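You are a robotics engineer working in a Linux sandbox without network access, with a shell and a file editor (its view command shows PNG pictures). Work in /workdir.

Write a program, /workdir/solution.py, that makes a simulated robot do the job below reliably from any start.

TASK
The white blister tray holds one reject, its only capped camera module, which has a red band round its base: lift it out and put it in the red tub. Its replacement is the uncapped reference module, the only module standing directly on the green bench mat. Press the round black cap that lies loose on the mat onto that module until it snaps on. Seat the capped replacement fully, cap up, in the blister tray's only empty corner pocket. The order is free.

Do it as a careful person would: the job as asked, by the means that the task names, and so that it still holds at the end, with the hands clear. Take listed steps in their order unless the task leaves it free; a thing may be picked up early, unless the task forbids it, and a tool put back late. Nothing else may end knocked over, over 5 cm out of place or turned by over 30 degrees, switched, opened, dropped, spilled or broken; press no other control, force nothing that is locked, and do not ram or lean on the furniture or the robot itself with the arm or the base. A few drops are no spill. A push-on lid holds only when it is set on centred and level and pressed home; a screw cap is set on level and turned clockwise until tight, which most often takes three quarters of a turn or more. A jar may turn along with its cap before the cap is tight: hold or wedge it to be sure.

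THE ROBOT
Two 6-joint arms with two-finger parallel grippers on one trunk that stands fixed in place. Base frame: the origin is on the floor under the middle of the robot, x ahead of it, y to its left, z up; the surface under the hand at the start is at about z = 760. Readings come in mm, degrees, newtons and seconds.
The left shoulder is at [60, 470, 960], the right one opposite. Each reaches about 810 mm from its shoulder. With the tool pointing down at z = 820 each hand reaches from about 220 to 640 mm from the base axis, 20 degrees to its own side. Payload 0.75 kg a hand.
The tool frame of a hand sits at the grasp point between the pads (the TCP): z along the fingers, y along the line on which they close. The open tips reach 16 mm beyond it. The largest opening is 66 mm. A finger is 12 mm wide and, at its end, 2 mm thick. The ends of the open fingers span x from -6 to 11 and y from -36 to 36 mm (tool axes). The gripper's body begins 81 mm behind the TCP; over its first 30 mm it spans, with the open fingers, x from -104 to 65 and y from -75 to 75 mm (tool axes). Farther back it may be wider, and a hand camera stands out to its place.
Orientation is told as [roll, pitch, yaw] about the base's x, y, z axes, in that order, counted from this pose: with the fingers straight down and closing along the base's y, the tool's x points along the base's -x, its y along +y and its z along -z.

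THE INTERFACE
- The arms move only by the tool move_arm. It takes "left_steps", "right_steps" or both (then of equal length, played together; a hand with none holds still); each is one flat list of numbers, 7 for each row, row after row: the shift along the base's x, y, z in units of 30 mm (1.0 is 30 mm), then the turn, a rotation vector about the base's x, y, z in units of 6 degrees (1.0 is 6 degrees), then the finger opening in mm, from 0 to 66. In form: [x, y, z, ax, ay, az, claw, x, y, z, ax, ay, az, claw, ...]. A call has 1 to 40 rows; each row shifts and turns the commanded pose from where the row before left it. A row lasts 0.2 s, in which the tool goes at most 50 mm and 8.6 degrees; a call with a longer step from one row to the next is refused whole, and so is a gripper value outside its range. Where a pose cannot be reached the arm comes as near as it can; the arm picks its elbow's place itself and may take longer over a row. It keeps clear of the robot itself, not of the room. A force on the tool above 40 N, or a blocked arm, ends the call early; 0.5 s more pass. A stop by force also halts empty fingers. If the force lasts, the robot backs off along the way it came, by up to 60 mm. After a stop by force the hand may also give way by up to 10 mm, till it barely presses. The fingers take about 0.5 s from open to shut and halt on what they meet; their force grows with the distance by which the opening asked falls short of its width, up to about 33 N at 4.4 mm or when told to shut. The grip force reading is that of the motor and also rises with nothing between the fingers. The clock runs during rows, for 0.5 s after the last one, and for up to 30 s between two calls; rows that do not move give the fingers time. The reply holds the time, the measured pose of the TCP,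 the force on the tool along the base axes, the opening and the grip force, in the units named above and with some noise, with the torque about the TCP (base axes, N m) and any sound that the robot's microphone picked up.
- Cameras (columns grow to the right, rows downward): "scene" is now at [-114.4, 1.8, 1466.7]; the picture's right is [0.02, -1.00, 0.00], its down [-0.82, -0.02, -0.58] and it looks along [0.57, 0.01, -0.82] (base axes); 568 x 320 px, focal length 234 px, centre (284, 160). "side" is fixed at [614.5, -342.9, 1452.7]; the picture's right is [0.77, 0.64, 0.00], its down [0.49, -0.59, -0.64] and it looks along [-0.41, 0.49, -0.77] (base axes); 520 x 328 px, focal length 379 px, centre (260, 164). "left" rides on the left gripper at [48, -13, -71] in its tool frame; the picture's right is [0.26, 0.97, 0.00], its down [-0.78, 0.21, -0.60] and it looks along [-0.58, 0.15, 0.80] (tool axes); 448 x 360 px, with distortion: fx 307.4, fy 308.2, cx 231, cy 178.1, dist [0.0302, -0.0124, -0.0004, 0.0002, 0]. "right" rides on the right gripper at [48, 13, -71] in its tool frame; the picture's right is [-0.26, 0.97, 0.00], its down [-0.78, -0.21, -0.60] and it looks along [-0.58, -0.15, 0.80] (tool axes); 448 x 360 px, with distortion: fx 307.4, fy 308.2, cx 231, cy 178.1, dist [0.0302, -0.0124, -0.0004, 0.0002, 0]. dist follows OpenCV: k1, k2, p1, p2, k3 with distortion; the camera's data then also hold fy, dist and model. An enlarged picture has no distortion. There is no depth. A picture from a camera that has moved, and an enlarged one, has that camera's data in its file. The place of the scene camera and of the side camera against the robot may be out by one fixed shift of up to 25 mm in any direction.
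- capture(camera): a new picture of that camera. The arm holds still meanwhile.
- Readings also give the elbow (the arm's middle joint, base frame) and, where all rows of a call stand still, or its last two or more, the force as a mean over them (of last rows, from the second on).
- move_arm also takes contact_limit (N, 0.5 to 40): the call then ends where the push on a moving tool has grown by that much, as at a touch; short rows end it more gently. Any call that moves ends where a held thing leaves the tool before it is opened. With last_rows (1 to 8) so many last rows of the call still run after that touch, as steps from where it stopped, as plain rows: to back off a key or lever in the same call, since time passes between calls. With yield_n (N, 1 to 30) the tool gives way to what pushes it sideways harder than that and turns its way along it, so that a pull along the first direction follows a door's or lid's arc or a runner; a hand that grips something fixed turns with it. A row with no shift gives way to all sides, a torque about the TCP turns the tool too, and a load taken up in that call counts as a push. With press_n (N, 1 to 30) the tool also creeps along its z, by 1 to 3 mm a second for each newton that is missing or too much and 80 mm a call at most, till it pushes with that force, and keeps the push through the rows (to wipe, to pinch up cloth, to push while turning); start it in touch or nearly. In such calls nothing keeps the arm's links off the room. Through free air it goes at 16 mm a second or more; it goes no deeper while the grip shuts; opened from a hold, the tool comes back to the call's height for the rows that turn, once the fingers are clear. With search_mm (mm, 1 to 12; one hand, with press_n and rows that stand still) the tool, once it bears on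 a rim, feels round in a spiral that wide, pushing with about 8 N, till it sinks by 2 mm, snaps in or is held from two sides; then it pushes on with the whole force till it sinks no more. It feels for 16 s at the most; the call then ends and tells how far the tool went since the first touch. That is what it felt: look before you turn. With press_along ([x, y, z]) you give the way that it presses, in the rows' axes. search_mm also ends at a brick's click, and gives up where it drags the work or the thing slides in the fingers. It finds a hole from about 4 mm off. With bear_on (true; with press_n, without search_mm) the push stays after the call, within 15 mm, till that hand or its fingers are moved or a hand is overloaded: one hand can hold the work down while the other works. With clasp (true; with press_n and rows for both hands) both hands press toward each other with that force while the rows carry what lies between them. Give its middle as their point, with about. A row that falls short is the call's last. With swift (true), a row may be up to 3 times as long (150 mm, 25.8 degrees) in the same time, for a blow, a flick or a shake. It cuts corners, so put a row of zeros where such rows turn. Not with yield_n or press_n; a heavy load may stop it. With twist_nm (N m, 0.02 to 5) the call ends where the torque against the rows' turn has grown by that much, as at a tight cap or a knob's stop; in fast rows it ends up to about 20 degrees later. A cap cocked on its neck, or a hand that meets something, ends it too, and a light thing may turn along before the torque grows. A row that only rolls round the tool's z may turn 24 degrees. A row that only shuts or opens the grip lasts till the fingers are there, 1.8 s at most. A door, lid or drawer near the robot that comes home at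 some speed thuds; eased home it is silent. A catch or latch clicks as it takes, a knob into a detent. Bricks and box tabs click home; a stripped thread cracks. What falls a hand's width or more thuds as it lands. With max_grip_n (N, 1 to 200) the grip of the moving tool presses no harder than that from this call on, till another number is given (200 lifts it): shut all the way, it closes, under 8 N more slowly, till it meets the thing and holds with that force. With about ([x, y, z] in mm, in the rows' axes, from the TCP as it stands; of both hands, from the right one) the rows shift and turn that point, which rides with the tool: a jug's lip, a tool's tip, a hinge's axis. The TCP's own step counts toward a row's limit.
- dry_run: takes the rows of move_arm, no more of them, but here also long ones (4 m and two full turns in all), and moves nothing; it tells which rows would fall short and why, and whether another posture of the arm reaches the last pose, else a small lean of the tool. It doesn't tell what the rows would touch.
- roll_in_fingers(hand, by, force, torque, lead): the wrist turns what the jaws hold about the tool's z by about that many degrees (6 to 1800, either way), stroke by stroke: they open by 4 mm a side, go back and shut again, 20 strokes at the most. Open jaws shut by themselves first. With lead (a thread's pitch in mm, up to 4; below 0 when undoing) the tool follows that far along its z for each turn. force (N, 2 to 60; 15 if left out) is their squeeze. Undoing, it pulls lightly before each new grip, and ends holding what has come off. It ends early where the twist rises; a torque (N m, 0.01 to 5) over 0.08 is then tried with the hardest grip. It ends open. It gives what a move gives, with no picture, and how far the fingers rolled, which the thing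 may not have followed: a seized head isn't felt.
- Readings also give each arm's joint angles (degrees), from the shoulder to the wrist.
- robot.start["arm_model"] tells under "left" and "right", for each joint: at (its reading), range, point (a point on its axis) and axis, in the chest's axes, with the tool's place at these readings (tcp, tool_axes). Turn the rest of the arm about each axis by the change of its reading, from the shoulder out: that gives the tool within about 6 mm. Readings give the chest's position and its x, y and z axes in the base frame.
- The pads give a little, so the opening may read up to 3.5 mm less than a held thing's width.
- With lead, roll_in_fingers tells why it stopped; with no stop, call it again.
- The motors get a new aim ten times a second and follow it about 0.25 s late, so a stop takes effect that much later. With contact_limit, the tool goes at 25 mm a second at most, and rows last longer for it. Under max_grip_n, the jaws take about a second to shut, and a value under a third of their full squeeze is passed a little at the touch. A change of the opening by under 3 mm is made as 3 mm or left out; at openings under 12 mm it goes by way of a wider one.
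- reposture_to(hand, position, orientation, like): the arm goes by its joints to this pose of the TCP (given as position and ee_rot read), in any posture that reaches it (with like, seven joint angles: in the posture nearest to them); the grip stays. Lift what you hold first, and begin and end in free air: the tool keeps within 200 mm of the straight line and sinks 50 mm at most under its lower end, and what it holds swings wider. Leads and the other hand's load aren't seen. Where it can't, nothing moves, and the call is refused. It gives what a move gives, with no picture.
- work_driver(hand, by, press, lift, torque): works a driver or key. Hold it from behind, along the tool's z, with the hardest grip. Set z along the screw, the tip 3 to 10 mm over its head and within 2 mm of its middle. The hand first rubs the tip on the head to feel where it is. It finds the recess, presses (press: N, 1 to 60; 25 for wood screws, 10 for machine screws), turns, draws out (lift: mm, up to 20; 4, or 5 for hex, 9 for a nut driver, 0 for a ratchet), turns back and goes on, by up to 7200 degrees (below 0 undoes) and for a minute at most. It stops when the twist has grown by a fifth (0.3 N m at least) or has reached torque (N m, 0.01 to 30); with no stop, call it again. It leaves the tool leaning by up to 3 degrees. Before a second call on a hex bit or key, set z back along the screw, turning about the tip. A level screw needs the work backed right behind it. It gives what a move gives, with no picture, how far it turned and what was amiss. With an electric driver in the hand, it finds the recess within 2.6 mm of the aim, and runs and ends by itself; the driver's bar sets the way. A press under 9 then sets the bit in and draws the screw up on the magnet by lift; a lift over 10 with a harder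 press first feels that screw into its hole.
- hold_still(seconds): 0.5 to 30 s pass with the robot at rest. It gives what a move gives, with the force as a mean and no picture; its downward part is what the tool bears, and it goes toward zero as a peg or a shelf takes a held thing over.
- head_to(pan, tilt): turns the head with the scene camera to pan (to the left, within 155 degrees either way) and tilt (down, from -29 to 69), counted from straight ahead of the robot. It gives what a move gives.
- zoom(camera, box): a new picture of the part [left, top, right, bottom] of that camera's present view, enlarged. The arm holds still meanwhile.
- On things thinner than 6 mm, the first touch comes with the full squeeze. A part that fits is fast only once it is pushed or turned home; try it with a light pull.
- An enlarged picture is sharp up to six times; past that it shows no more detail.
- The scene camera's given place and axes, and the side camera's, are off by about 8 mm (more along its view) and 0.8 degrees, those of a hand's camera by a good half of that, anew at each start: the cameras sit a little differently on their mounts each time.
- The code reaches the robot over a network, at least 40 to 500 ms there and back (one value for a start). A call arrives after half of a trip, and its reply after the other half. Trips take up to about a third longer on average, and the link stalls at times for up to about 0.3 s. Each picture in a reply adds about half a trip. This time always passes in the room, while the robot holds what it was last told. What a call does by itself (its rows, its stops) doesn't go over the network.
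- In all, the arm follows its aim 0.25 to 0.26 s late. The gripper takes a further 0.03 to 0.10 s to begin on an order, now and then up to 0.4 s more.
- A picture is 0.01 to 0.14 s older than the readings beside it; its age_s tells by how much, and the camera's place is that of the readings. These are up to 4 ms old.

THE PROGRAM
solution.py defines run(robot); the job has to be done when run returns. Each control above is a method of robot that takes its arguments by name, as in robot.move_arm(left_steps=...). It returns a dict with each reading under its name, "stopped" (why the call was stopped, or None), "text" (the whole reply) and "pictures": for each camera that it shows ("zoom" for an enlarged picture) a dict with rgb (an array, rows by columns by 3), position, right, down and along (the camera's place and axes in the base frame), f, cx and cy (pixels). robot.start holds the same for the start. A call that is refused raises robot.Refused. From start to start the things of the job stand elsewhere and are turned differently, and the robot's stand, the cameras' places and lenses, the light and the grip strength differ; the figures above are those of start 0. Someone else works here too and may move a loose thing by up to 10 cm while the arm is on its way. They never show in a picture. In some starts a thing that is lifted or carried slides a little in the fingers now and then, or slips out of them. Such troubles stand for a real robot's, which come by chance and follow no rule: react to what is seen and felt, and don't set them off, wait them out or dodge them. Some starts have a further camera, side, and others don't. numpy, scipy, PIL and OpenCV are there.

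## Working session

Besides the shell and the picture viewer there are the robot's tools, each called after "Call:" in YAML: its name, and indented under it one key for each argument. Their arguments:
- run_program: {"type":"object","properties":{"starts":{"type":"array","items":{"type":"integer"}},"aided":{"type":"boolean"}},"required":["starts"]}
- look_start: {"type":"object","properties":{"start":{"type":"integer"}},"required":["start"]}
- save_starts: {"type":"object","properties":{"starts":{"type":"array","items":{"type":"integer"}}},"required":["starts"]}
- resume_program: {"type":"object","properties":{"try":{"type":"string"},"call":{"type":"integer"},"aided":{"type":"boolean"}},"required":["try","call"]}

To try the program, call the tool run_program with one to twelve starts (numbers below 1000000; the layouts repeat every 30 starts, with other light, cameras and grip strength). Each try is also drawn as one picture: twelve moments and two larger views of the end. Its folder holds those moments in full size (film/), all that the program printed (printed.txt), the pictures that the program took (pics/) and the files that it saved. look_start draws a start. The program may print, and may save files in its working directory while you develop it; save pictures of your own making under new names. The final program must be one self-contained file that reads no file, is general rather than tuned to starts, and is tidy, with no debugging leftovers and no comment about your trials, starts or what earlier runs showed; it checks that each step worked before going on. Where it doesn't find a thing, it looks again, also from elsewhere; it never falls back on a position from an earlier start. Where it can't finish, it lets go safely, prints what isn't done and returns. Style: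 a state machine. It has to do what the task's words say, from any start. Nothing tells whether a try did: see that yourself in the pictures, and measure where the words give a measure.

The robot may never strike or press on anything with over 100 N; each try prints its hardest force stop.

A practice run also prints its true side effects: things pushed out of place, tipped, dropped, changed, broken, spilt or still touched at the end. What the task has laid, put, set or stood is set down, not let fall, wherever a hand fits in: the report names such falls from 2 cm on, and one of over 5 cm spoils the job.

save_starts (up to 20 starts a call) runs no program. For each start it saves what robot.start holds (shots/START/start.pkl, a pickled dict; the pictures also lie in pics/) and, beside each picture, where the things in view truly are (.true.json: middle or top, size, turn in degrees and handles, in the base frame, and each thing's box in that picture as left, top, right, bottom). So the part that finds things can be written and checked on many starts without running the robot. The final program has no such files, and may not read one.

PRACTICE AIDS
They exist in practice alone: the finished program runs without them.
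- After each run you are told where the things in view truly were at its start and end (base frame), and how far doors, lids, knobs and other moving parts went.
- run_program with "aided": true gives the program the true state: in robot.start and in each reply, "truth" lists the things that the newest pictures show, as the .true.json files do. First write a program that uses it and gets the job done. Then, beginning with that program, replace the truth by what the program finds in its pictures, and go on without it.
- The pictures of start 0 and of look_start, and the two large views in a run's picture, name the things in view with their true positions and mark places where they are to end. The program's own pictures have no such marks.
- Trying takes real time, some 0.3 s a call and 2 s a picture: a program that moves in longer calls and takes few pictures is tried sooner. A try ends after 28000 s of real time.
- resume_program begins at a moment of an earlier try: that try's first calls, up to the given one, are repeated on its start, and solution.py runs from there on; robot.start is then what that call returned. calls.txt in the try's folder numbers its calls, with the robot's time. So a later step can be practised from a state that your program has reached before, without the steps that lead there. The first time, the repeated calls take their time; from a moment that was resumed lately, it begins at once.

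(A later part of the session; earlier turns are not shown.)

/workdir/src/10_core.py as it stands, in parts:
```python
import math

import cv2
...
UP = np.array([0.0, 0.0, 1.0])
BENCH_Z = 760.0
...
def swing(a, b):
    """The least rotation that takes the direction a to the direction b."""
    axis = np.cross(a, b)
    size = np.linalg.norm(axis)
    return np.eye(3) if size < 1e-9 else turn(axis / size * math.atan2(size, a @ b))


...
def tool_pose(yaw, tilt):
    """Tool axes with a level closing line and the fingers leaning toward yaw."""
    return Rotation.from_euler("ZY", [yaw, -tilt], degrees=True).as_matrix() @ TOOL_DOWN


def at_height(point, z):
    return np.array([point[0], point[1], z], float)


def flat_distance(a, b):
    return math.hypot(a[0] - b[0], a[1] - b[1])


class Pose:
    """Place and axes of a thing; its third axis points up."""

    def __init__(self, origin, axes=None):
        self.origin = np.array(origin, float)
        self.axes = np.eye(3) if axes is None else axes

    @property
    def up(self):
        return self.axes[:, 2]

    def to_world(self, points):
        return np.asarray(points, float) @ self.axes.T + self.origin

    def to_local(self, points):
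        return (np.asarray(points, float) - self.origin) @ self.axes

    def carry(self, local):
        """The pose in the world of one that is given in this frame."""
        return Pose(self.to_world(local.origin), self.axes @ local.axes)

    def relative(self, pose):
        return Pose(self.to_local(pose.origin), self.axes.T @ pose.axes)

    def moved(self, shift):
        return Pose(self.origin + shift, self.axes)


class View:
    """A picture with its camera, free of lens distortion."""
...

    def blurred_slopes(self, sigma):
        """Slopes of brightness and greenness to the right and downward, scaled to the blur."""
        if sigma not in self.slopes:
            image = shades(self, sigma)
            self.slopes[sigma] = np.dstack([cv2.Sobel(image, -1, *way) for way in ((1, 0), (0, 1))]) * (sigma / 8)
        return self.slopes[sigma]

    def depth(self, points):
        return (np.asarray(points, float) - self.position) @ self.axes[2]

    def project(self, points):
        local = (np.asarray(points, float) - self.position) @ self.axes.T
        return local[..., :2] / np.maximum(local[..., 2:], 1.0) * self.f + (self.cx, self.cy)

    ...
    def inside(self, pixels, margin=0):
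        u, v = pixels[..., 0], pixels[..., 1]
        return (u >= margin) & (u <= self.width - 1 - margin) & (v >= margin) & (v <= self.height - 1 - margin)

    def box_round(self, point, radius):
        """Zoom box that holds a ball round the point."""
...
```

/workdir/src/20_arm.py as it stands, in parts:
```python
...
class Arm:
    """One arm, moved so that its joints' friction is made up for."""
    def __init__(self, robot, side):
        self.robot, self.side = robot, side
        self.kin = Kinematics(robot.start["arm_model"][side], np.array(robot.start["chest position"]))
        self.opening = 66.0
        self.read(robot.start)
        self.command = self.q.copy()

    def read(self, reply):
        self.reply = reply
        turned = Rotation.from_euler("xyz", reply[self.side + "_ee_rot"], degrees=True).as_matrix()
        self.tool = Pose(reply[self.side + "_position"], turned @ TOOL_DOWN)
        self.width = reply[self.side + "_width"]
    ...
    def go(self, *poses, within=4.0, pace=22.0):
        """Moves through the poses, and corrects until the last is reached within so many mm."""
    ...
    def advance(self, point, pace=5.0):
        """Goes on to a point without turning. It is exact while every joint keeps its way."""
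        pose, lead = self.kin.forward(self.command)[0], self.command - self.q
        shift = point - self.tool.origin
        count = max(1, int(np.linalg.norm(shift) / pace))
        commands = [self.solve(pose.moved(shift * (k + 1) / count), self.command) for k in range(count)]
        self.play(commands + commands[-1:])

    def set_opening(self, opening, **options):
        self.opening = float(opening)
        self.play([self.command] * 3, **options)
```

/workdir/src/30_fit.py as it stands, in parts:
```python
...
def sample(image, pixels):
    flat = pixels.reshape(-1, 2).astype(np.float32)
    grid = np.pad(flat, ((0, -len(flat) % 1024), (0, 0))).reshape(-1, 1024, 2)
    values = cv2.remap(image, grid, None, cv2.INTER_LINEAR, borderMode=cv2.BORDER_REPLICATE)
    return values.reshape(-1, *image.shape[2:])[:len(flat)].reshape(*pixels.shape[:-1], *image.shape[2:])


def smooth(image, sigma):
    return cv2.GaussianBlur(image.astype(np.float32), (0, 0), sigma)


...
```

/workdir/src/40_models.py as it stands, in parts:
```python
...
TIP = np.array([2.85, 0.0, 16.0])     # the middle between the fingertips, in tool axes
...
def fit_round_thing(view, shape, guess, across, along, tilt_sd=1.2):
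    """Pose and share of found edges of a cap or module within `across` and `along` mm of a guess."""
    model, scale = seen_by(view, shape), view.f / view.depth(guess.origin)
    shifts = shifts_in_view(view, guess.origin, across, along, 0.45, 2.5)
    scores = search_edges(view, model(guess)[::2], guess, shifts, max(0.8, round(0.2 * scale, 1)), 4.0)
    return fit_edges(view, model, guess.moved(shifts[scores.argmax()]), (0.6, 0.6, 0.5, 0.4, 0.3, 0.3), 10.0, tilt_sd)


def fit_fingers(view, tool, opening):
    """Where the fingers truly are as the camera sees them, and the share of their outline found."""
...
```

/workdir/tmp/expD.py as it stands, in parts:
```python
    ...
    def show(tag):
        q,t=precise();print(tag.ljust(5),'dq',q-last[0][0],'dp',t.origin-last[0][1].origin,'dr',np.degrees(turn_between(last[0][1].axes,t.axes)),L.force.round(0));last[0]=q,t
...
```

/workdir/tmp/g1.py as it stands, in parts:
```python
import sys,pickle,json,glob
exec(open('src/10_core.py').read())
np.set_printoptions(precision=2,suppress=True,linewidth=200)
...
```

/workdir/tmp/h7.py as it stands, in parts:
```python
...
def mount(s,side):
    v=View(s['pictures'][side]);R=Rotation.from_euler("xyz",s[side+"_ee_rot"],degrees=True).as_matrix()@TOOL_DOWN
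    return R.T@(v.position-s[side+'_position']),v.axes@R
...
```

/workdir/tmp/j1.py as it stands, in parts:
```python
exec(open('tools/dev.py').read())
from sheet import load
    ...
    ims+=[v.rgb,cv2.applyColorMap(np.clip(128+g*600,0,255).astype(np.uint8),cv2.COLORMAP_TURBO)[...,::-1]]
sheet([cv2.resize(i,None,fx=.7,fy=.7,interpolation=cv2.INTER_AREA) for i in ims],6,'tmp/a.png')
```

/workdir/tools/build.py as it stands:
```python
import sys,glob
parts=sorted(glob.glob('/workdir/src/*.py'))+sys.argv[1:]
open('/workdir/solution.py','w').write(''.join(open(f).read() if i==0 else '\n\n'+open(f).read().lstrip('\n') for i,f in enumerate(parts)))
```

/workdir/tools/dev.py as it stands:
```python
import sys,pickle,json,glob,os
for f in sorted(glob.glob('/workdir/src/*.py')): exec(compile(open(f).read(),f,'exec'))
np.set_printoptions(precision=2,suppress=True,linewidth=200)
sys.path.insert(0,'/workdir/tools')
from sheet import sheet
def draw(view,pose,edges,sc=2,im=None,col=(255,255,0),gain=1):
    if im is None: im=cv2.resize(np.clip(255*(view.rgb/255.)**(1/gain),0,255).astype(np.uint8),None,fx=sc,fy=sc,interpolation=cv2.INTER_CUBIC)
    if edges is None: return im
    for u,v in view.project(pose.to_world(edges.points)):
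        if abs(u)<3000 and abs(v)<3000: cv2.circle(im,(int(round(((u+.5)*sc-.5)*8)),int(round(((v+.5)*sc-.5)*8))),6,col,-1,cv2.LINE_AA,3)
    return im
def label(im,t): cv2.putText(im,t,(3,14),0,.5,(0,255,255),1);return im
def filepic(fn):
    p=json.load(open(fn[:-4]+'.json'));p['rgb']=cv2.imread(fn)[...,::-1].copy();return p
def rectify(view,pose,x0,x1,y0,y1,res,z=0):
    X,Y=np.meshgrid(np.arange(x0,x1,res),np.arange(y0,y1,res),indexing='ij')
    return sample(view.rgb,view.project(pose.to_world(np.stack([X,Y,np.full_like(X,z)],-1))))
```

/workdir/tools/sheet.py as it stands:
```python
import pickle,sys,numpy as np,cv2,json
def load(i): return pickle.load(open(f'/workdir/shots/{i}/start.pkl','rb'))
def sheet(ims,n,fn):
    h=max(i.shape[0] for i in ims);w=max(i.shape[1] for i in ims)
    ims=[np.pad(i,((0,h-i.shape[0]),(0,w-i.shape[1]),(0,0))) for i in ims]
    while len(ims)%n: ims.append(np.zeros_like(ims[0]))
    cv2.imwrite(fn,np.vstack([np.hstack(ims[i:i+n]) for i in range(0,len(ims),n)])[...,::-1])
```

Call:
run_program:
  starts: [0,3]
  aided: true

```text
start 0: the program ran to its end; ended at 259 s after 149 calls; force stops 0; side effects: none; picture: runs/010_start0/film.png
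truly, at the start (base frame, mm): red-banded reject module middle [432.0, -153.0, 771.0], turned -90.0 degrees; reject tub middle [326.0, 44.0, 777.0], turned -179.0 degrees; reference module middle [406.0, 35.0, 770.0], turned -52.0 degrees; fourth end pocket top [432.0, -86.0, 761.0], turned 90.0 degrees; round cap middle [432.0, -153.0, 778.0], turned -90.0 degrees; camera module middle [432.0, -220.0, 771.0], turned 90.0 degrees; camera module middle [431.0, -254.0, 771.0], turned 89.0 degrees; camera module middle [466.0, -221.0, 771.0], turned 88.0 degrees; camera module middle [500.0, -120.0, 771.0], turned 90.0 degrees; camera module middle [500.0, -154.0, 771.0], turned 88.0 degrees; camera module middle [499.0, -86.0, 771.0], turned 91.0 degrees; camera module middle [499.0, -187.0, 771.0], turned 98.0 degrees; camera module middle [466.0, -254.0, 771.0], turned 85.0 degrees; camera module middle [500.0, -221.0, 771.0], turned 93.0 degrees; round cap middle [470.0, 130.0, 766.0], turned -90.0 degrees; camera module middle [533.0, -154.0, 771.0], turned 95.0 degrees
truly, at the end (base frame, mm): red-banded reject module middle [432.0, -153.0, 771.0], turned -90.0 degrees; reject tub middle [326.0, 44.0, 777.0], turned -179.0 degrees; reference module middle [406.0, 35.0, 770.0], turned -52.0 degrees; fourth end pocket top [432.0, -86.0, 761.0], turned 90.0 degrees; round cap middle [470.0, 130.0, 766.0], turned -90.0 degrees; round cap middle [432.0, -153.0, 778.0], turned -90.0 degrees; camera module middle [432.0, -220.0, 771.0], turned 90.0 degrees; camera module middle [499.0, -86.0, 771.0], turned 91.0 degrees; camera module middle [431.0, -254.0, 771.0], turned 89.0 degrees; camera module middle [466.0, -221.0, 771.0], turned 88.0 degrees; round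 cap middle [664.0, 34.0, 785.0], turned -150.0 degrees; camera module middle [664.0, 34.0, 778.0], turned -150.0 degrees; camera module middle [533.0, -86.0, 771.0], turned 89.0 degrees; camera module middle [500.0, -120.0, 771.0], turned 90.0 degrees; camera module middle [500.0, -154.0, 771.0], turned 88.0 degrees; camera module middle [499.0, -187.0, 771.0], turned 98.0 degrees
20 0.4 0.25 [-2.20  0.33  0.41] [-1.22 -0.26 -1.24] [-0.11 -0.36 -0.02] [ 0.12  0.36 -0.38] [ 0.28  0.80  0.11] [ 0.19  0.23  0.09]
      down [ 2.09  0.29 -1.80]
20 0.6 0.4 [-2.39  0.14 -1.21] [ 0.67 -0.34 -0.22] [ 0.26 -0.21 -0.52] [-0.31  0.30  0.93] [-0.41 -0.68 -0.31] [ 0.12  0.29  0.14]
      down [ 1.67  0.33 -3.00]
20 0.25 0.15 [-1.10  0.00  2.62] [-3.65  0.58 -2.94] [-3.19 -0.02 -2.73] [ 1.37 -0.47  0.58] [ 1.68 -0.74  2.20] [ 0.41  0.05  0.16]
      down [ 1.03  0.32 -2.50]
20 -0.5 0.3 [-0.26 -0.10 -1.08] [ 0.12 -0.27  0.60] [ 0.17  0.60  0.75] [ 0.27 -0.75  1.77] [ 0.14  0.19  2.74] [-0.28  0.10 -0.04]
      down [-0.44  0.54 -1.30]
28 0.4 0.25 [-1.43  0.40  0.25] [-1.62  0.19 -0.39] [ 0.19 -0.70 -0.56] [-0.27  0.19  0.33] [-0.10  0.41  0.28] [ 0.21  0.07 -0.01]
      down [ 2.40  0.05 -1.30]
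28 0.6 0.4 [-2.50 -0.40  0.92] [-1.06  0.10  0.05] [ 0.99 -0.40 -0.76] [-0.21  0.34 -0.76] [-0.70 -0.18  0.84] [ 0.10  0.47 -0.01]
      down [ 1.55  0.45 -2.10]
28 0.25 0.15 [-1.07 -0.24 -1.27] [-1.21  1.12  0.48] [-0.06  0.22 -0.91] [ 0.24 -0.59 -0.47] [ 0.36 -0.26  0.99] [ 0.23  0.34  0.20]
      down [ 1.06  0.23 -2.60]
28 -0.5 0.3 [-1.19  0.47 -4.27] [ 0.13 -0.76  0.62] [-0.71 -0.45  1.09] [ 0.18  0.79  1.81] [ 0.19  0.45  0.97] [ 0.14  0.14  0.19]
      down [ 0.63  0.36  0.90]
12 0.4 0.25 [-2.08 -0.92 -1.40] [-0.05 -0.24 -0.00] [-0.19  0.17 -1.18] [ 0.02  0.21  0.86] [-0.44 -0.72 -0.70] [ 0.32  0.38  0.13]
      down [ 2.38  0.45 -1.70]
12 0.6 0.4 [-3.22  1.88 -2.95] [-0.01 -0.94  0.04] [-0.80 -0.31 -0.13] [ 1.23  0.14 -0.16] [-0.56  0.29  0.37] [ 0.66  0.62  0.20]
      down [ 2.22  0.32 -2.10]
12 0.25 0.15 [-0.67 -0.48  0.94] [-1.55  0.32 -1.59] [-2.26  0.25 -0.82] [-1.93 -0.16 -1.95] [ 0.71  0.12  0.41] [ 0.65  0.76 -0.12]
      down [ 2.30  0.39 -1.50]
12 -0.5 0.3 [ 1.11  0.08  2.58] [-1.38  0.36  1.15] [ 1.52 -0.21  5.97] [ 0.33 -0.30  5.04] [ 1.55  0.09  4.97] [-1.62 -1.64  0.33]
      down [-0.04  0.36 -4.00]

start 3: the program ran to its end; ended at 237 s after 150 calls; force stops 0; side effects: none; picture: runs/010_start3/film.png
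truly, at the start (base frame, mm): red-banded reject module middle [432.0, -153.0, 771.0], turned -90.0 degrees; reject tub middle [366.0, 79.0, 777.0], turned 25.0 degrees; reference module middle [515.0, 64.0, 770.0], turned 44.0 degrees; fourth end pocket top [432.0, -86.0, 761.0], turned 90.0 degrees; round cap middle [432.0, -153.0, 778.0], turned -90.0 degrees; camera module middle [432.0, -220.0, 771.0], turned 90.0 degrees; camera module middle [431.0, -254.0, 771.0], turned 89.0 degrees; camera module middle [466.0, -221.0, 771.0], turned 88.0 degrees; round cap middle [470.0, 130.0, 766.0], turned -90.0 degrees; camera module middle [466.0, -254.0, 771.0], turned 85.0 degrees; camera module middle [500.0, -154.0, 771.0], turned 88.0 degrees; camera module middle [500.0, -120.0, 771.0], turned 90.0 degrees; camera module middle [499.0, -187.0, 771.0], turned 98.0 degrees; camera module middle [499.0, -86.0, 771.0], turned 91.0 degrees; camera module middle [500.0, -221.0, 771.0], turned 93.0 degrees; camera module middle [500.0, -255.0, 771.0], turned 97.0 degrees
truly, at the end (base frame, mm): red-banded reject module middle [432.0, -153.0, 771.0], turned -90.0 degrees; reject tub middle [348.0, 10.0, 777.0], turned 26.0 degrees; reference module middle [515.0, 64.0, 770.0], turned 44.0 degrees; fourth end pocket top [432.0, -86.0, 761.0], turned 90.0 degrees; round cap middle [470.0, 130.0, 766.0], turned -90.0 degrees; round cap middle [432.0, -153.0, 778.0], turned -90.0 degrees; camera module middle [432.0, -220.0, 771.0], turned 90.0 degrees; camera module middle [431.0, -254.0, 771.0], turned 89.0 degrees; camera module middle [499.0, -86.0, 771.0], turned 91.0 degrees; camera module middle [466.0, -221.0, 771.0], turned 88.0 degrees; camera module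 middle [466.0, -254.0, 771.0], turned 85.0 degrees; camera module middle [500.0, -154.0, 771.0], turned 88.0 degrees; round cap middle [664.0, 34.0, 785.0], turned -150.0 degrees; camera module middle [533.0, -86.0, 771.0], turned 89.0 degrees; camera module middle [500.0, -120.0, 771.0], turned 90.0 degrees; camera module middle [664.0, 34.0, 778.0], turned -150.0 degrees
20 0.4 0.25 [-1.05  0.50 -0.09] [ 0.78 -0.17  0.46] [ 0.21  0.03  0.38] [-1.54  0.17  0.62] [-0.90  0.35 -1.69] [ 0.00  0.00 -0.01]
      down [ 1.96  0.45 -2.90]
20 0.6 0.4 [-3.44  1.73 -2.61] [ 0.13 -0.78 -0.72] [-0.41  0.92  0.18] [-0.24 -0.41 -0.27] [ 1.05 -0.26 -0.21] [ 0.54  0.07  0.41]
      down [ 1.65  0.19 -1.50]
20 0.25 0.15 [-0.77  0.54  1.32] [-4.78 -0.09 -5.24] [ 1.06 -0.16 -0.93] [ 0.18 -0.28  2.08] [-0.06  0.29 -0.60] [ 0.36  0.74 -0.01]
      down [ 2.01  0.22 -2.40]
20 -0.5 0.3 [-1.77  1.12  1.12] [ 0.55  0.46  3.50] [ 0.70  0.27  1.75] [-0.39 -0.26  0.97] [-0.38 -0.76  1.94] [-0.65 -0.50  0.40]
      down [ 1.32  0.43  0.60]
28 0.4 0.25 [-0.24  0.78  0.55] [-0.90 -0.22 -1.39] [ 0.53 -0.05  0.54] [-0.23 -1.37 -0.17] [-0.16  0.19  1.18] [ 0.26 -0.12  0.28]
      down [ 1.61  0.81 -1.50]
28 0.6 0.4 [-3.36 -0.13  0.02] [ 0.91  0.14 -0.05] [-1.34 -0.52 -0.06] [-0.20 -0.08 -0.56] [ 0.15 -0.31 -0.36] [ 0.30  0.41  0.18]
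      down [ 1.54  0.60 -1.50]
28 0.25 0.15 [-1.52  1.45  1.83] [-0.69 -0.78 -0.72] [ 0.25 -1.05  0.09] [-0.76  0.38 -0.07] [-0.14 -0.06 -0.21] [ 0.07  0.07  0.05]
      down [ 1.48  0.24 -2.20]
28 -0.5 0.3 [ 0.53 -0.63 -1.97] [-1.38  0.13  0.72] [-0.91 -0.95  0.29] [-0.93 -0.36  0.71] [ 1.19 -0.09  4.17] [-0.27 -0.01  0.20]
      down [ 0.21  0.22 -0.30]
12 0.4 0.25 [-2.66 -0.09 -2.10] [-0.34 -2.20 -0.00] [ 0.34  0.63  0.62] [ 0.13 -0.22 -0.24] [ 0.31 -0.21  1.10] [ 0.26  0.30  0.13]
      down [ 1.43  0.17 -3.90]
12 0.6 0.4 [-1.64  0.34 -4.05] [-0.12 -0.51  0.94] [-0.49 -0.05 -0.53] [ 0.01  0.95  0.44] [ 0.29 -0.56 -0.93] [ 0.52  0.61  0.18]
      down [ 1.98 -0.01 -2.40]
12 0.25 0.15 [-0.69  1.23 -1.06] [-1.81  0.62 -1.79] [-3.47 -0.65 -0.82] [-2.03  0.41 -1.65] [ 0.79  0.19  0.21] [ 0.57  0.82  0.16]
      down [ 1.50  0.10 -3.00]
12 -0.5 0.3 [-0.68 -0.12  1.28] [ 0.45  0.20  3.45] [-0.26 -0.27  3.97] [ 1.21  0.83  5.44] [ 1.47  0.03  3.77] [-1.61 -1.78  0.16]
      down [-0.08 -0.06 -3.60]
```

```bash
cd /workdir; python3 - <<'E'
s=open('src/10_core.py').read()
s=s.replace('import math\n','import copy\nimport math\n')
s=s.replace('''    def blurred_slopes(self, sigma):''','''    @property
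    def pose(self):
        return Pose(self.position, self.axes.T)

    def placed(self, pose):
        """The same camera somewhere else, to work out where things will show."""
        camera = copy.copy(self)
        camera.position, camera.axes = pose.origin, pose.axes.T
        return camera

    def blurred_slopes(self, sigma):''')
open('src/10_core.py','w').write(s)
s=open('src/20_arm.py').read()
s=s.replace('''        self.command = self.q.copy()

    def read''','''        self.command = self.q.copy()
        self.lens = View(robot.start["pictures"][side])
        self.mount = self.lens.pose.relative(self.tool)     # the tool as it is read, from the camera
        self.fingers = self.mount                           # the tool as it is seen

    def read''')
s+='''
    def camera_at(self, tool):
        return self.lens.placed(tool.carry(self.mount.relative(Pose((0, 0, 0)))))

    def look(self, point=None, radius=None):
        """A picture from the hand's camera, enlarged round a point if one is given."""
        if point is None:
            return View(self.robot.capture(camera=self.side)["pictures"][self.side])
        box = self.camera_at(self.tool).box_round(point, radius)
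        return View(self.robot.zoom(camera=self.side, box=box)["pictures"]["zoom"])
'''
open('src/20_arm.py','w').write(s)
E
cat > src/50_find.py <<'E'


# ---------------------------------------------------------------------------
# Finding things
# ---------------------------------------------------------------------------

class Ground:
    """A picture laid flat on a level plane and sorted into mat, red and grey."""

    def __init__(self, view, z, middle, reach, step=1.5, hidden=None):
        rgb = smooth(view.rgb, 1.0)
        green = (rgb[..., 1] - rgb[..., 0]) / (rgb.sum(2) + 20)
        level = np.median(green[green > 0.04]) if (green > 0.04).mean() > 0.02 else 0.1
        ticks = np.arange(-reach, reach + step, step)
        self.step = step
        self.points = np.stack(np.meshgrid(middle[0] + ticks, middle[1] + ticks, [z], indexing="ij"), -1)[:, :, 0]
        pixels = view.project(self.points)
        self.seen = view.inside(pixels) & (view.depth(self.points) > 20)
        if hidden is not None:
            self.seen &= sample(hidden, pixels) == 0
        self.green, self.bright = sample(green, pixels), sample(rgb.mean(2), pixels)
        self.mat = self.seen & (self.green > 0.55 * level)
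        self.red = self.seen & (self.green < -0.09)
        self.grey = self.seen & ~self.mat & ~self.red

    def share(self, mask, outer, inner=0.0):
        """The share of a ring round each point that the mask covers."""
        size = int(outer / self.step)
        radii = np.hypot(*np.mgrid[-size:size + 1, -size:size + 1]) * self.step
        ring = ((radii >= inner) & (radii <= outer)).astype(np.float32)
        return cv2.filter2D(mask.astype(np.float32), -1, ring / ring.sum(), borderType=cv2.BORDER_CONSTANT)

    def small_things(self):
        """Middles of grey things of a cap's size that have mat round them, the clearest first."""
        mat, red, seen = (self.share(mask, 29, 23) for mask in (self.mat, self.red, self.seen))
        clear = (mat + 0.8 * red) / np.maximum(seen, 0.5)
        filled = self.share(self.grey, 9)
        score = np.where((mat > 0.25) & (clear > 0.6) & (filled > 0.6), filled * clear + self.share(self.grey, 15) / 2, 0)
        peaks = (score == ndimage.maximum_filter(score, int(30 / self.step))) & (score > 0)
        return self.points[peaks][np.argsort(-score[peaks])]


def finger_mask(view, tool, opening):
    """The part of a hand camera's picture that the fingers may cover."""
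    mask = np.zeros((view.height, view.width), np.uint8)
    for side in (-1, 1):
        corners = [TIP + (x * (6.5 + spread * rise), side * (opening / 2 + y + flare * rise), 1.5 - rise)
                   for rise in (0, 62) for x, spread in ((1, 0.19), (-1, 0.36)) for y, flare in ((-1.5, 0.09), (3, 0.45))]
        pixels = np.clip(view.project(tool.to_world(corners)), -5000, 5000)
        cv2.fillConvexPoly(mask, cv2.convexHull(pixels.astype(np.int32)), 255)
    return mask
E
cat > tmp/j2.py <<'E'
exec(open('tools/dev.py').read())
from sheet import load
import time
ims=[]
class Rb: pass
for i in range(12):
    rb=Rb();rb.start=load(i);A=Arm(rb,'left');v=A.lens
    f,sh=fit_fingers(v,A.tool,66)
    m=finger_mask(v,f,66);t=time.time()
    g=Ground(v,768,(420,100),200,hidden=m);P=g.small_things();t=time.time()-t
    im=v.rgb.copy();im[m>0]=im[m>0]//2+np.array([0,0,80],np.uint8)
    for k,p in enumerate(P):
        u=v.project(p).astype(int);cv2.circle(im,tuple(u),14,(255,255,0),1);cv2.putText(im,str(k),tuple(u+14),0,.5,(255,255,0))
    print(i,round(sh,2),round(t,3),P[:,:2].tolist());ims.append(im)
sheet(ims,4,'tmp/a.png')
E
python3 tmp/j2.py
```

```text
0 1.0 0.037 [[484.0, 114.5], [485.5, 116.0], [485.5, 114.5], [484.0, 116.0], [416.5, 26.0], [428.5, -88.0], [293.5, 279.5]]
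1 0.98 0.034 [[431.5, 174.5], [431.5, 176.0], [431.5, 177.5], [433.0, 174.5], [433.0, 176.0], [433.0, 177.5]]
2 1.0 0.034 [[529.0, 20.0], [559.0, 95.0]]
3 1.0 0.036 []
4 0.96 0.036 [[395.5, 167.0], [397.0, 167.0], [398.5, 167.0], [398.5, 168.5]]
5 0.99 0.035 [[461.5, 122.0], [461.5, 120.5], [463.0, 120.5], [265.0, 138.5], [391.0, -85.0], [587.5, 150.5], [593.5, 201.5]]
6 0.99 0.034 [[467.5, 189.5], [458.5, 141.5], [460.0, 141.5], [460.0, 140.0], [460.0, 143.0], [461.5, 140.0], [461.5, 141.5], [461.5, 143.0]]
7 0.99 0.035 [[484.0, 128.0], [418.0, -64.0], [293.5, 278.0], [586.0, 200.0], [295.0, 246.5], [559.0, 164.0], [605.5, 42.5], [577.0, 102.5], [611.5, 107.0]]
8 1.0 0.035 [[521.5, 173.0], [472.0, 224.0], [473.5, 224.0], [464.5, 21.5], [601.0, 261.5], [602.5, 207.5]]
9 0.96 0.034 [[410.5, 59.0], [410.5, 60.5], [412.0, 57.5], [412.0, 59.0], [412.0, 60.5], [413.5, 59.0], [413.5, 60.5]]
10 0.96 0.034 [[469.0, 165.5], [418.0, 206.0], [419.5, 206.0], [419.5, 204.5], [388.0, 3.5], [539.5, 252.5]]
11 0.95 0.034 [[407.5, 162.5], [407.5, 164.0], [407.5, 165.5], [409.0, 162.5], [409.0, 164.0], [409.0, 165.5], [410.5, 162.5], [410.5, 164.0], [410.5, 165.5]]
```

View /workdir/tmp/a.png

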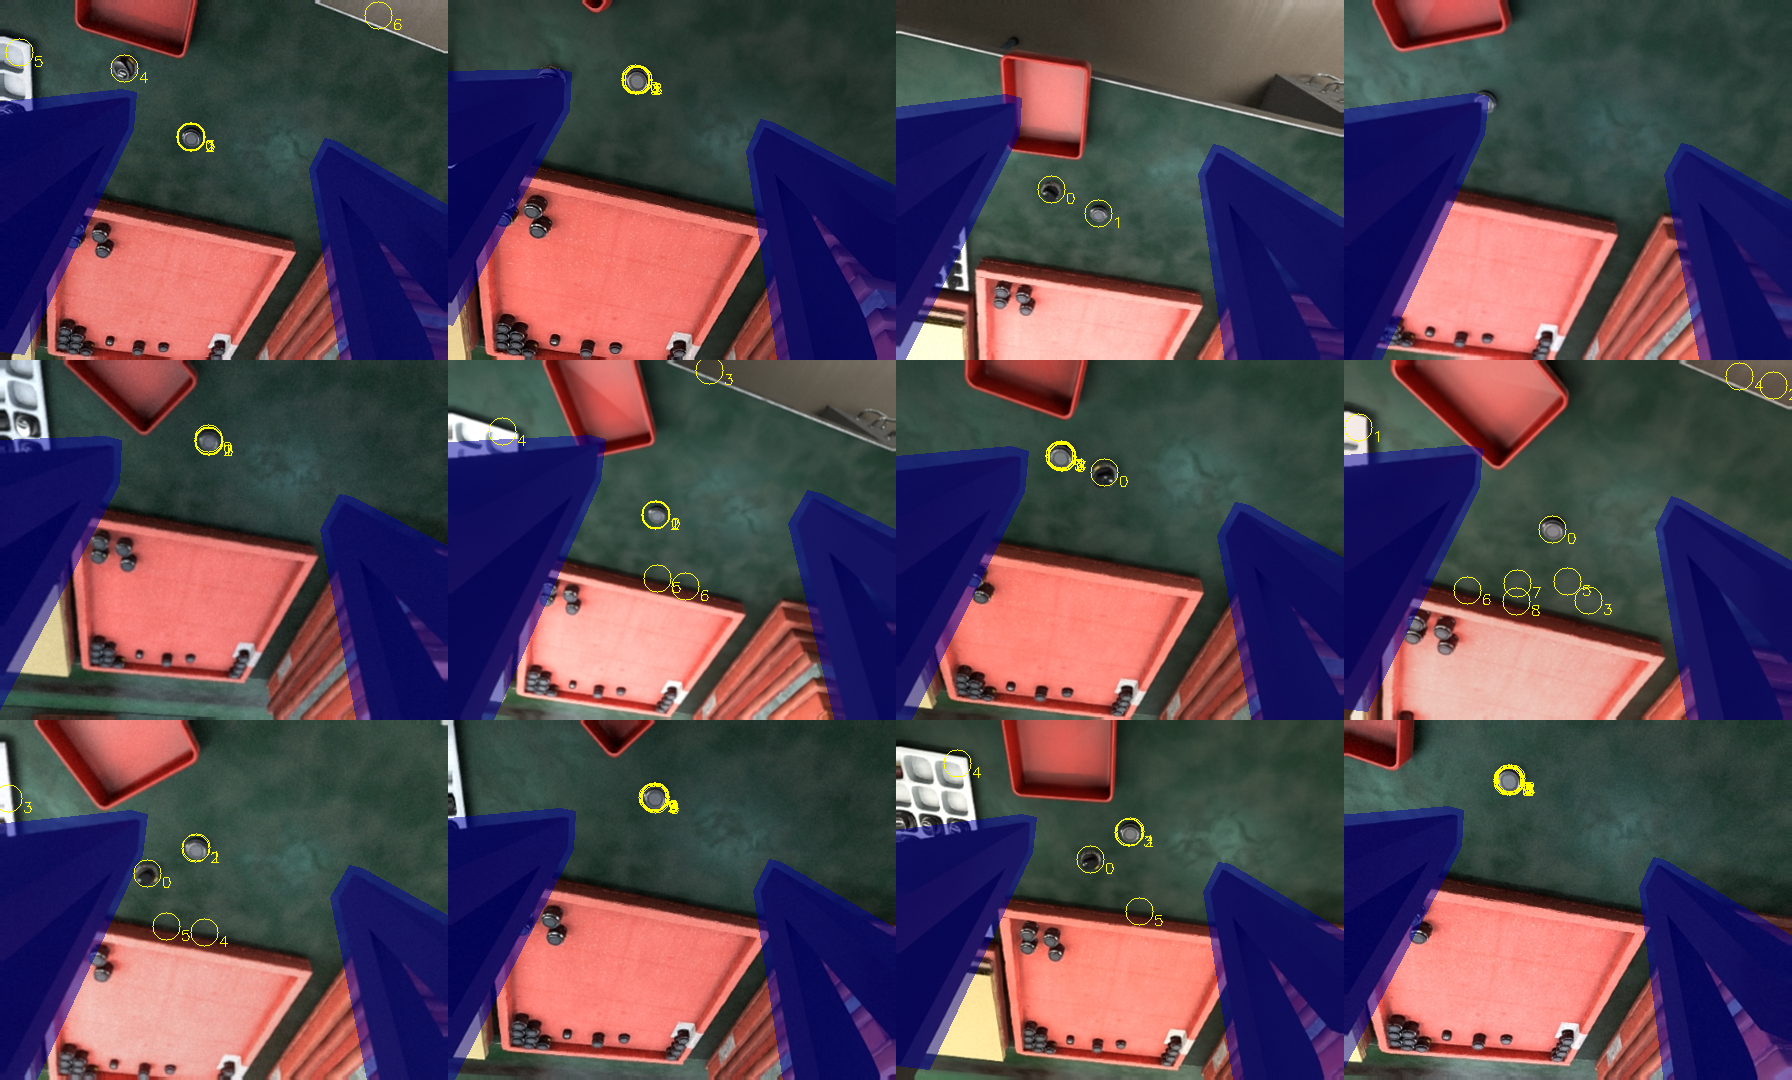

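```bash
cd /workdir; python3 - <<'E'
s=open('src/50_find.py').read()
s=s.replace('''        score = np.where((mat > 0.25) & (clear > 0.6) & (filled > 0.6), filled * clear + self.share(self.grey, 15) / 2, 0)
        peaks = (score == ndimage.maximum_filter(score, int(30 / self.step))) & (score > 0)
''','''        score = smooth(filled * clear, 3 / self.step)
        peaks = (score == ndimage.maximum_filter(score, int(30 / self.step))) & (score > 0.5) & (mat > 0.25)
''')
open('src/50_find.py','w').write(s)
E
cat > tmp/lib.py <<'E'
import pickle
np.set_printoptions(precision=2,suppress=True,linewidth=200,sign=' ',floatmode='fixed')
def az(arm,P): return math.degrees(math.atan2(P[1]-arm.kin.shoulder[1],P[0]-arm.kin.shoulder[0]))
def frame(a):
    rad=np.array([math.cos(math.radians(a)),math.sin(math.radians(a)),0]);return np.array([rad,np.cross(UP,rad),UP])
class Spy:
    def __init__(s,robot): s.r=robot;s.start=robot.start;s.T={};s.log=[];s.tag='';s.note(robot.start);s.Refused=robot.Refused
    def note(s,rep):
        tr=rep.get('truth') or []
        if isinstance(tr,dict): tr=tr['things']
        s.truth=tr
        for t in tr:
            n=t['name'];c=t.get('centre',t.get('top'))
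            if n=='round cap' and (c[0]>590 or any(u['name'].startswith('red-') and flat_distance(u['centre'],c)<3 for u in tr)): continue
            if n!='camera module': s.T[n]=np.array(c);s.T[n+' tilt']=t.get('tilt')
    def __getattr__(s,name):
        def f(**k):
            rep=getattr(s.r,name)(**k);s.note(rep)
            for c,p in rep.get('pictures',{}).items(): s.log.append(dict(tag=s.tag,pic=p,truth=s.truth))
            return rep
        return f
    def save(s): pickle.dump((None,s.T,s.log),open('data.pkl','wb'))
def find(arm,shape,near,zc,up=np.eye(3)):
    v=arm.look();m=finger_mask(v,v.pose.carry(arm.fingers),arm.width)
    for p in sorted(Ground(v,BENCH_Z+zc,near,130,hidden=m).small_things(),key=lambda p:flat_distance(p,near)):
        z=arm.look(p,26);p2,sh=fit_round_thing(z,shape,Pose(p-UP*zc,up),7,26,3.0)
        print('  cand',p,p2.origin,p2.up,round(sh,2))
        if sh>.7: return p2
def refit(arm,shape,pose,across=3,along=6,sd=2.0,zc=6):
    z=arm.look(pose.origin+UP*zc,22);p,sh=fit_round_thing(z,shape,pose,across,along,sd)
    return z,p,sh
def pick_cap(robot,L,tilt):
    P=robot.T['round cap'];a=az(L,P);R=tool_pose(a,tilt);F=frame(a);way=.45*F[0]+.2*F[1]-UP
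    L.go(Pose(at_height(P-F[0]*45,870),R))
    robot.tag='fingers';v=L.look();f,sh=fit_fingers(v,v.pose.carry(L.mount),66);L.fingers=v.pose.relative(f);print('fingers',sh,L.mount.relative(L.fingers).origin)
    robot.tag='cap';cap=find(L,cap_edges,P,6)
    L.opening=42
    def goal(cap,R):
        tips=cap.origin+UP*(5.08*math.sin(math.radians(tilt))+.8)+F[0]*1.0
        return tips-R@(TIP+L.mount.relative(L.fingers).origin)
    L.go(Pose(goal(cap,R)-way*45,R));robot.tag='cap45';z,cap,sh=refit(L,cap_edges,cap);print(cap.origin,cap.up,sh)
    R=swing(UP,cap.up)@R
    L.go(Pose(goal(cap,R)-way*30,R),pace=8)
    for h in (20,12):
        L.advance(goal(cap,L.tool.axes)-way*h);robot.tag=f'cap{h}';z,cap,sh=refit(L,cap_edges,cap);print(h,cap.origin,cap.up,sh)
    g=goal(cap,L.tool.axes);L.advance(g);print('landed',F@(L.tool.origin-g),L.force)
    robot.tag='at';z,cap,sh=refit(L,cap_edges,cap);print(cap.origin,z.pose.carry(L.fingers).to_local(cap.origin),sh)
    L.set_opening(0);print('width',L.width,L.reply['left_gripper_force'],L.reply['text'][-200:])
    robot.tag='grip';z,cap,sh=refit(L,cap_edges,cap);held=z.pose.relative(cap);print(L.fingers.relative(held).origin,L.fingers.relative(held).up,sh)
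    L.go(L.tool.moved(UP*60))
    robot.tag='lifted';z,c2,sh=refit(L,cap_edges,L.camera_at(L.tool).pose.carry(held));held=z.pose.relative(c2);print(L.fingers.relative(held).origin,L.fingers.relative(held).up,sh,L.width)
    return held,cap.axes,F
E
cat > tmp/expF.py <<'E'
def run(robot):
    robot=Spy(robot)
    try: work(robot)
    finally: robot.save()
def work(robot):
    L=Arm(robot,'left');Rr=Arm(robot,'right');tilt=20
    L.go(Pose([270,380,980],tool_pose(-25,0)));Rr.go(Pose([270,-380,980],tool_pose(25,0)))
    robot.head_to(pan=0,tilt=52);robot.capture(camera='scene')
    held,up,F0=pick_cap(robot,L,tilt)
    for attempt in range(3):
        robot.capture(camera='scene')
        P=robot.T['reference module'];a=az(L,P);F=frame(a);spin=F.T@F0;R=spin@L.tool.axes;up=spin@up@spin.T;way=.45*F[0]+.2*F[1]-UP;F0=F
        L.go(Pose(at_height(P-F[0]*40,850),R))
        robot.tag='mod';mod=find(L,module_edges,P,9,up)
        if mod is None: continue
        def goal():
            cap=L.camera_at(L.tool).pose.carry(held);return L.tool.origin+mod.to_world((0,0,20))-cap.origin
        L.go(Pose(goal()-way*35,R));robot.tag='mod35';z,mod,sh=refit(L,module_edges,Pose(mod.origin,up),sd=.5);print(mod.origin,mod.up,sh)
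        if sh>.6: break
    for h in (24,15,8,3):
        g=goal();L.advance(g-way*h if h>3 else g+UP*2);robot.tag=f'mod{h}';z,mod,sh=refit(L,module_edges,Pose(mod.origin,up),sd=.5,zc=14)
        cap,s2=fit_round_thing(z,cap_edges,z.pose.carry(held),1,2,1.5)
        print(h,mod.origin,mod.up,round(sh,2),'cap rel',F@(cap.origin-mod.origin),F@(cap.up-mod.up),round(s2,2),robot.T['reference module'],robot.T['round cap'])
    rep=robot.move_arm(left_steps=[0,0,0,0,0,0,0.]*5,press_n=20,search_mm=4,press_along=[0,0,-1]);print(rep['text']);L.read(rep)
    robot.tag='pressed';z,mod,sh=refit(L,module_edges,Pose(mod.origin,up),5,8,sd=.5,zc=14);cap,s2=fit_round_thing(z,cap_edges,z.pose.carry(held),3,6,3)
    print(mod.origin,mod.up,round(sh,2),'cap rel',F@(cap.origin-mod.origin),F@(cap.up-mod.up),round(s2,2),robot.T['reference module'],robot.T['round cap'])
    L.command=L.q.copy();L.go(L.tool.moved(UP*25));robot.tag='pulled';L.look(L.tool.to_world(TIP),30);print(robot.T['reference module'],robot.T['round cap'])
E
python3 tools/build.py tmp/lib.py tmp/expF.py
```

```text
(no output)
```

Call:
run_program:
  starts: [1,6]
  aided: true

```text
start 1: the program ran to its end; ended at 61 s after 43 calls; force stops 0; side effects: reference module/cap is still touched; picture: runs/011_start1/film.png
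truly, at the start (base frame, mm): red-banded reject module middle [382.0, -103.0, 771.0], turned -90.0 degrees; reject tub middle [298.0, 120.0, 777.0], turned 64.0 degrees; reference module middle [443.0, 91.0, 770.0], turned -164.0 degrees; fourth end pocket top [382.0, -36.0, 761.0], turned 90.0 degrees; round cap middle [382.0, -103.0, 778.0], turned -90.0 degrees; round cap middle [420.0, 180.0, 766.0], turned -90.0 degrees; camera module middle [382.0, -170.0, 771.0], turned 90.0 degrees; camera module middle [416.0, -171.0, 771.0], turned 88.0 degrees; camera module middle [381.0, -205.0, 771.0], turned 89.0 degrees; camera module middle [450.0, -104.0, 771.0], turned 88.0 degrees; camera module middle [449.0, -137.0, 771.0], turned 98.0 degrees; camera module middle [450.0, -70.0, 771.0], turned 90.0 degrees; camera module middle [416.0, -204.0, 771.0], turned 85.0 degrees; camera module middle [450.0, -171.0, 771.0], turned 93.0 degrees; camera module middle [449.0, -36.0, 771.0], turned 91.0 degrees; camera module middle [483.0, -104.0, 771.0], turned 95.0 degrees
truly, at the end (base frame, mm): red-banded reject module middle [382.0, -103.0, 771.0], turned -90.0 degrees; reject tub middle [298.0, 120.0, 777.0], turned 64.0 degrees; reference module middle [446.0, 98.0, 770.0], turned -163.0 degrees; fourth end pocket top [382.0, -36.0, 761.0], turned 90.0 degrees; round cap middle [466.0, 80.0, 808.0], turned -89.0 degrees; camera module middle [449.0, -36.0, 771.0], turned 91.0 degrees; camera module middle [483.0, -36.0, 771.0], turned 89.0 degrees; camera module middle [517.0, -36.0, 771.0], turned 85.0 degrees; round cap middle [607.0, 49.0, 785.0], turned 80.0 degrees; camera module middle [607.0, 49.0, 778.0], turned 80.0 degrees; round cap middle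 [614.0, 84.0, 785.0], turned -150.0 degrees; camera module middle [551.0, -36.0, 771.0], turned 96.0 degrees; camera module middle [614.0, 84.0, 778.0], turned -150.0 degrees; camera module middle [484.0, -69.0, 771.0], turned 90.0 degrees; camera module middle [450.0, -70.0, 771.0], turned 90.0 degrees; camera module middle [517.0, -70.0, 771.0], turned 90.0 degrees
2  1.00] 1.0
[ 416.82  169.82  758.19] [-0.04 -0.01  1.00] 1.0
20 [ 415.22  167.82  757.39] [-0.04 -0.01  1.00] 1.0
12 [ 415.26  167.96  757.01] [-0.04 -0.01  1.00] 1.0
landed [-0.54  0.97 -0.29] [-10.90   7.40   5.30]
[ 414.41  168.06  756.37] [ 5.24 -2.18 17.46] 1.0
width 23.4 29.1 , 1261.0]
left joints allow a turn about the tool's z of: [180.0, -170.0]
chest position: [0.2, -0.0, 959.9]
chest axes: [[1.0, 0.0, 0.0], [0.0, 1.0, 0.0], [0.0, 0.0, 1.0]]
head pan, tilt: [0.0, 52.0]
[  9.45   0.08  10.25] [-0.33  0.01 -0.94] 0.2926829268292683
[11.72 -1.05  4.63] [-0.33  0.03 -0.94] 0.3333333333333333 23.4
  cand [ 431.50   85.50  769.00] [ 439.59   80.90  759.59] [-0.07  0.01  1.00] 0.87
[ 440.03   80.30  758.27] [-0.06  0.01  1.00] 0.8508771929824561
24 [ 439.53   80.29  757.73] [-0.06  0.01  1.00] 0.87 cap rel [-13.93  -7.98  44.04] [ 0.02  0.08  0.00] 0.44 [ 443.00   91.00  770.00] [ 440.00   88.00  805.00]
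15 [ 439.44   80.46  757.25] [-0.06  0.01  1.00] 0.87 cap rel [-7.96 -2.62 36.41] [ 0.03  0.08  0.00] 0.47 [ 443.00   91.00  770.00] [ 448.00   88.00  796.00]
8 [ 439.13   80.32  756.98] [-0.06  0.01  1.00] 0.89 cap rel [-4.52 -0.45 27.73] [ 0.02  0.03  0.00] 0.35 [ 443.00   91.00  770.00] [ 450.00   87.00  788.00]
3 [ 440.96   79.25  758.41] [-0.05  0.01  1.00] 0.48 cap rel [-1.32 -0.01 26.17] [ 0.02  0.05  0.00] 0.43 [ 445.00   90.00  772.00] [ 456.00   83.00  787.00]
time: 57.5
left_position: [459.6, 77.8, 796.2]
left_ee_rot: [2.0, -24.6, -46.2]
left_force: [-1.1, -3.2, 11.3]
left_mean force: [-2.2, 0.98, 12.88]
left_moment: [-0.24, 0.01, 0.05]
left_width: 23.1
left_gripper_force: 28.2
left_joint angles: [45.0, 39.0, 0.0, 87.3, -3.0, 29.1, 1.5]
left_elbow: [225.9, 304.1, 1156.0]
right_position: [267.7, -379.2, 973.7]
right_ee_rot: [0.1, 1.4, 25.4]
right_force: [-0.6, -0.5, 0.2]
right_mean force: [-1.59, -0.85, 0.71]
right_moment: [-0.01, 0.0, 0.0]
right_width: 66.0
right_gripper_force: 0.2
right_joint angles: [23.6, -21.6, 0.0, 128.6, 0.0, 74.5, -1.8]
right_elbow: [10.0, -492.0, 1261.0]
left joints allow a turn about the tool's z of: [170.0, -170.0]
the left tool went since the first touch: [9.4, -0.6, -2.8]
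chest position: [-0.0, -0.0, 959.9]
chest axes: [[1.0, 0.0, 0.0002], [0.0, 1.0, 0.0], [-0.0002, 0.0, 1.0]]
head pan, tilt: [0.0, 52.0]
[ 443.82   79.79  759.36] [-0.05  0.01  1.00] 0.39 cap rel [  5.94   2.52  21.31] [-0.02  0.06 -0.00] 0.18 [ 450.00   90.00  774.00] [ 467.00   82.00  785.00]
[ 446.00   98.00  770.00] [ 466.00   81.00  808.00]

start 6: the program ran to its end; ended at 68 s after 46 calls; force stops 0; side effects: reference module/cap is still touched; picture: runs/011_start6/film.png
truly, at the start (base frame, mm): red-banded reject module middle [432.0, -153.0, 771.0], turned -90.0 degrees; reject tub middle [362.0, 100.0, 777.0], turned -96.0 degrees; reference module middle [481.0, 178.0, 770.0], turned 30.0 degrees; fourth end pocket top [432.0, -86.0, 761.0], turned 90.0 degrees; round cap middle [470.0, 130.0, 766.0], turned -90.0 degrees; round cap middle [432.0, -153.0, 778.0], turned -90.0 degrees; camera module middle [432.0, -220.0, 771.0], turned 90.0 degrees; camera module middle [431.0, -254.0, 771.0], turned 89.0 degrees; camera module middle [466.0, -221.0, 771.0], turned 88.0 degrees; camera module middle [500.0, -120.0, 771.0], turned 90.0 degrees; camera module middle [500.0, -154.0, 771.0], turned 88.0 degrees; camera module middle [499.0, -86.0, 771.0], turned 91.0 degrees; camera module middle [499.0, -187.0, 771.0], turned 98.0 degrees; camera module middle [466.0, -254.0, 771.0], turned 85.0 degrees; camera module middle [500.0, -221.0, 771.0], turned 93.0 degrees; camera module middle [534.0, -119.0, 771.0], turned 90.0 degrees
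truly, at the end (base frame, mm): red-banded reject module middle [432.0, -153.0, 771.0], turned -90.0 degrees; reject tub middle [362.0, 100.0, 777.0], turned -96.0 degrees; reference module middle [487.0, 174.0, 770.0], turned 32.0 degrees; fourth end pocket top [432.0, -86.0, 761.0], turned 90.0 degrees; round cap middle [493.0, 172.0, 808.0], turned -85.0 degrees; round cap middle [664.0, 34.0, 785.0], turned -150.0 degrees; camera module middle [664.0, 34.0, 778.0], turned -150.0 degrees; round cap middle [657.0, -1.0, 785.0], turned 80.0 degrees; camera module middle [657.0, -1.0, 778.0], turned 80.0 degrees; round cap middle [698.0, 42.0, 785.0], turned -145.0 degrees; camera module middle [698.0, 42.0, 778.0], turned -145.0 degrees; camera module middle [499.0, -86.0, 771.0], turned 91.0 degrees; camera module middle [533.0, -86.0, 771.0], turned 89.0 degrees; round cap middle [689.0, -3.0, 785.0], turned -140.0 degrees; camera module middle [689.0, -3.0, 778.0], turned -140.0 degrees; camera module middle [567.0, -86.0, 771.0], turned 85.0 degrees
1.00] 0.9853658536585366
landed [-0.90  0.13 -1.22] [-12.10   9.50   5.30]
[ 468.93  137.99  764.82] [ 3.12 -0.19 17.34] 0.9607843137254902
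width 23.0 33.1 , 1260.0]
left joints allow a turn about the tool's z of: [170.0, -170.0]
chest position: [-0.1, 0.1, 960.0]
chest axes: [[1.0, 0.0, 0.0], [0.0, 1.0, 0.0], [0.0, 0.0, 1.0]]
head pan, tilt: [0.1, 52.0]
[ 2.90 -0.35 16.64] [-0.33 -0.00 -0.94] 0.9607843137254902
[ 2.89 -0.35 16.65] [-0.34 -0.00 -0.94] 0.9656862745098039 23.0
  cand [ 472.50  187.50  769.00] [ 475.67  187.40  765.55] [ 0.03  0.00  1.00] 0.82
[ 476.53  186.56  765.72] [ 0.03 -0.00  1.00] 0.8272727272727273
24 [ 477.13  186.05  765.98] [ 0.03 -0.00  1.00] 0.83 cap rel [-10.92  -5.12  44.03] [ 0.01 -0.01 -0.00] 0.92 [ 481.00  178.00  770.00] [ 467.00  181.00  811.00]
15 [ 477.61  185.93  765.67] [ 0.03 -0.00  1.00] 0.79 cap rel [-8.19 -2.38 34.69] [ 0.01 -0.00 -0.00] 0.93 [ 481.00  178.00  770.00] [ 471.00  181.00  801.00]
8 [ 478.10  185.71  765.90] [ 0.03 -0.00  1.00] 0.79 cap rel [-3.05 -1.50 27.25] [ 0.01 -0.00 -0.00] 0.92 [ 481.00  178.00  770.00] [ 477.00  179.00  794.00]
3 [ 478.12  185.28  765.84] [ 0.03 -0.00  1.00] 0.8 cap rel [  0.84   1.05  22.38] [ 0.01 -0.00 -0.00] 0.93 [ 481.00  178.00  770.00] [ 481.00  179.00  789.00]
time: 63.4
left_position: [491.3, 179.9, 789.5]
left_ee_rot: [-1.7, -21.3, -34.7]
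left_force: [-0.4, -0.6, 1.3]
left_mean force: [-8.81, 5.09, 14.27]
left_moment: [0.03, -0.02, -0.02]
left_width: 23.0
left_gripper_force: 32.7
left_joint angles: [33.1, 34.9, 0.0, 96.0, 4.8, 28.0, -5.8]
left_elbow: [245.1, 350.0, 1171.9]
right_position: [268.1, -381.6, 975.2]
right_ee_rot: [-0.1, 1.0, 25.7]
right_force: [-0.9, -2.0, -1.8]
right_mean force: [-1.37, -0.69, 0.53]
right_moment: [0.1, -0.23, 0.04]
right_width: 65.9
right_gripper_force: 0.1
right_joint angles: [23.2, -22.2, 0.0, 128.7, -0.2, 74.5, -2.5]
right_elbow: [7.2, -493.1, 1260.0]
left joints allow a turn about the tool's z of: [170.0, -180.0]
the left tool went since the first touch: [7.4, -4.8, -5.6]
chest position: [-0.2, 0.1, 960.0]
chest axes: [[1.0, 0.0, 0.0001], [0.0, 1.0, 0.0], [-0.0001, 0.0, 1.0]]
head pan, tilt: [0.1, 52.0]
stopped in row 5 (left hand): it sank and bears again, or is held from two sides; the commanded pose is now the measured one
[ 476.24  182.35  764.27] [ 0.03 -0.01  1.00] 0.06 cap rel [ 10.19   7.22  12.97] [-0.01 -0.01  0.00] 0.21 [ 488.00  174.00  770.00] [ 492.00  172.00  781.00]
[ 487.00  174.00  770.00] [ 493.00  172.00  807.00]
```

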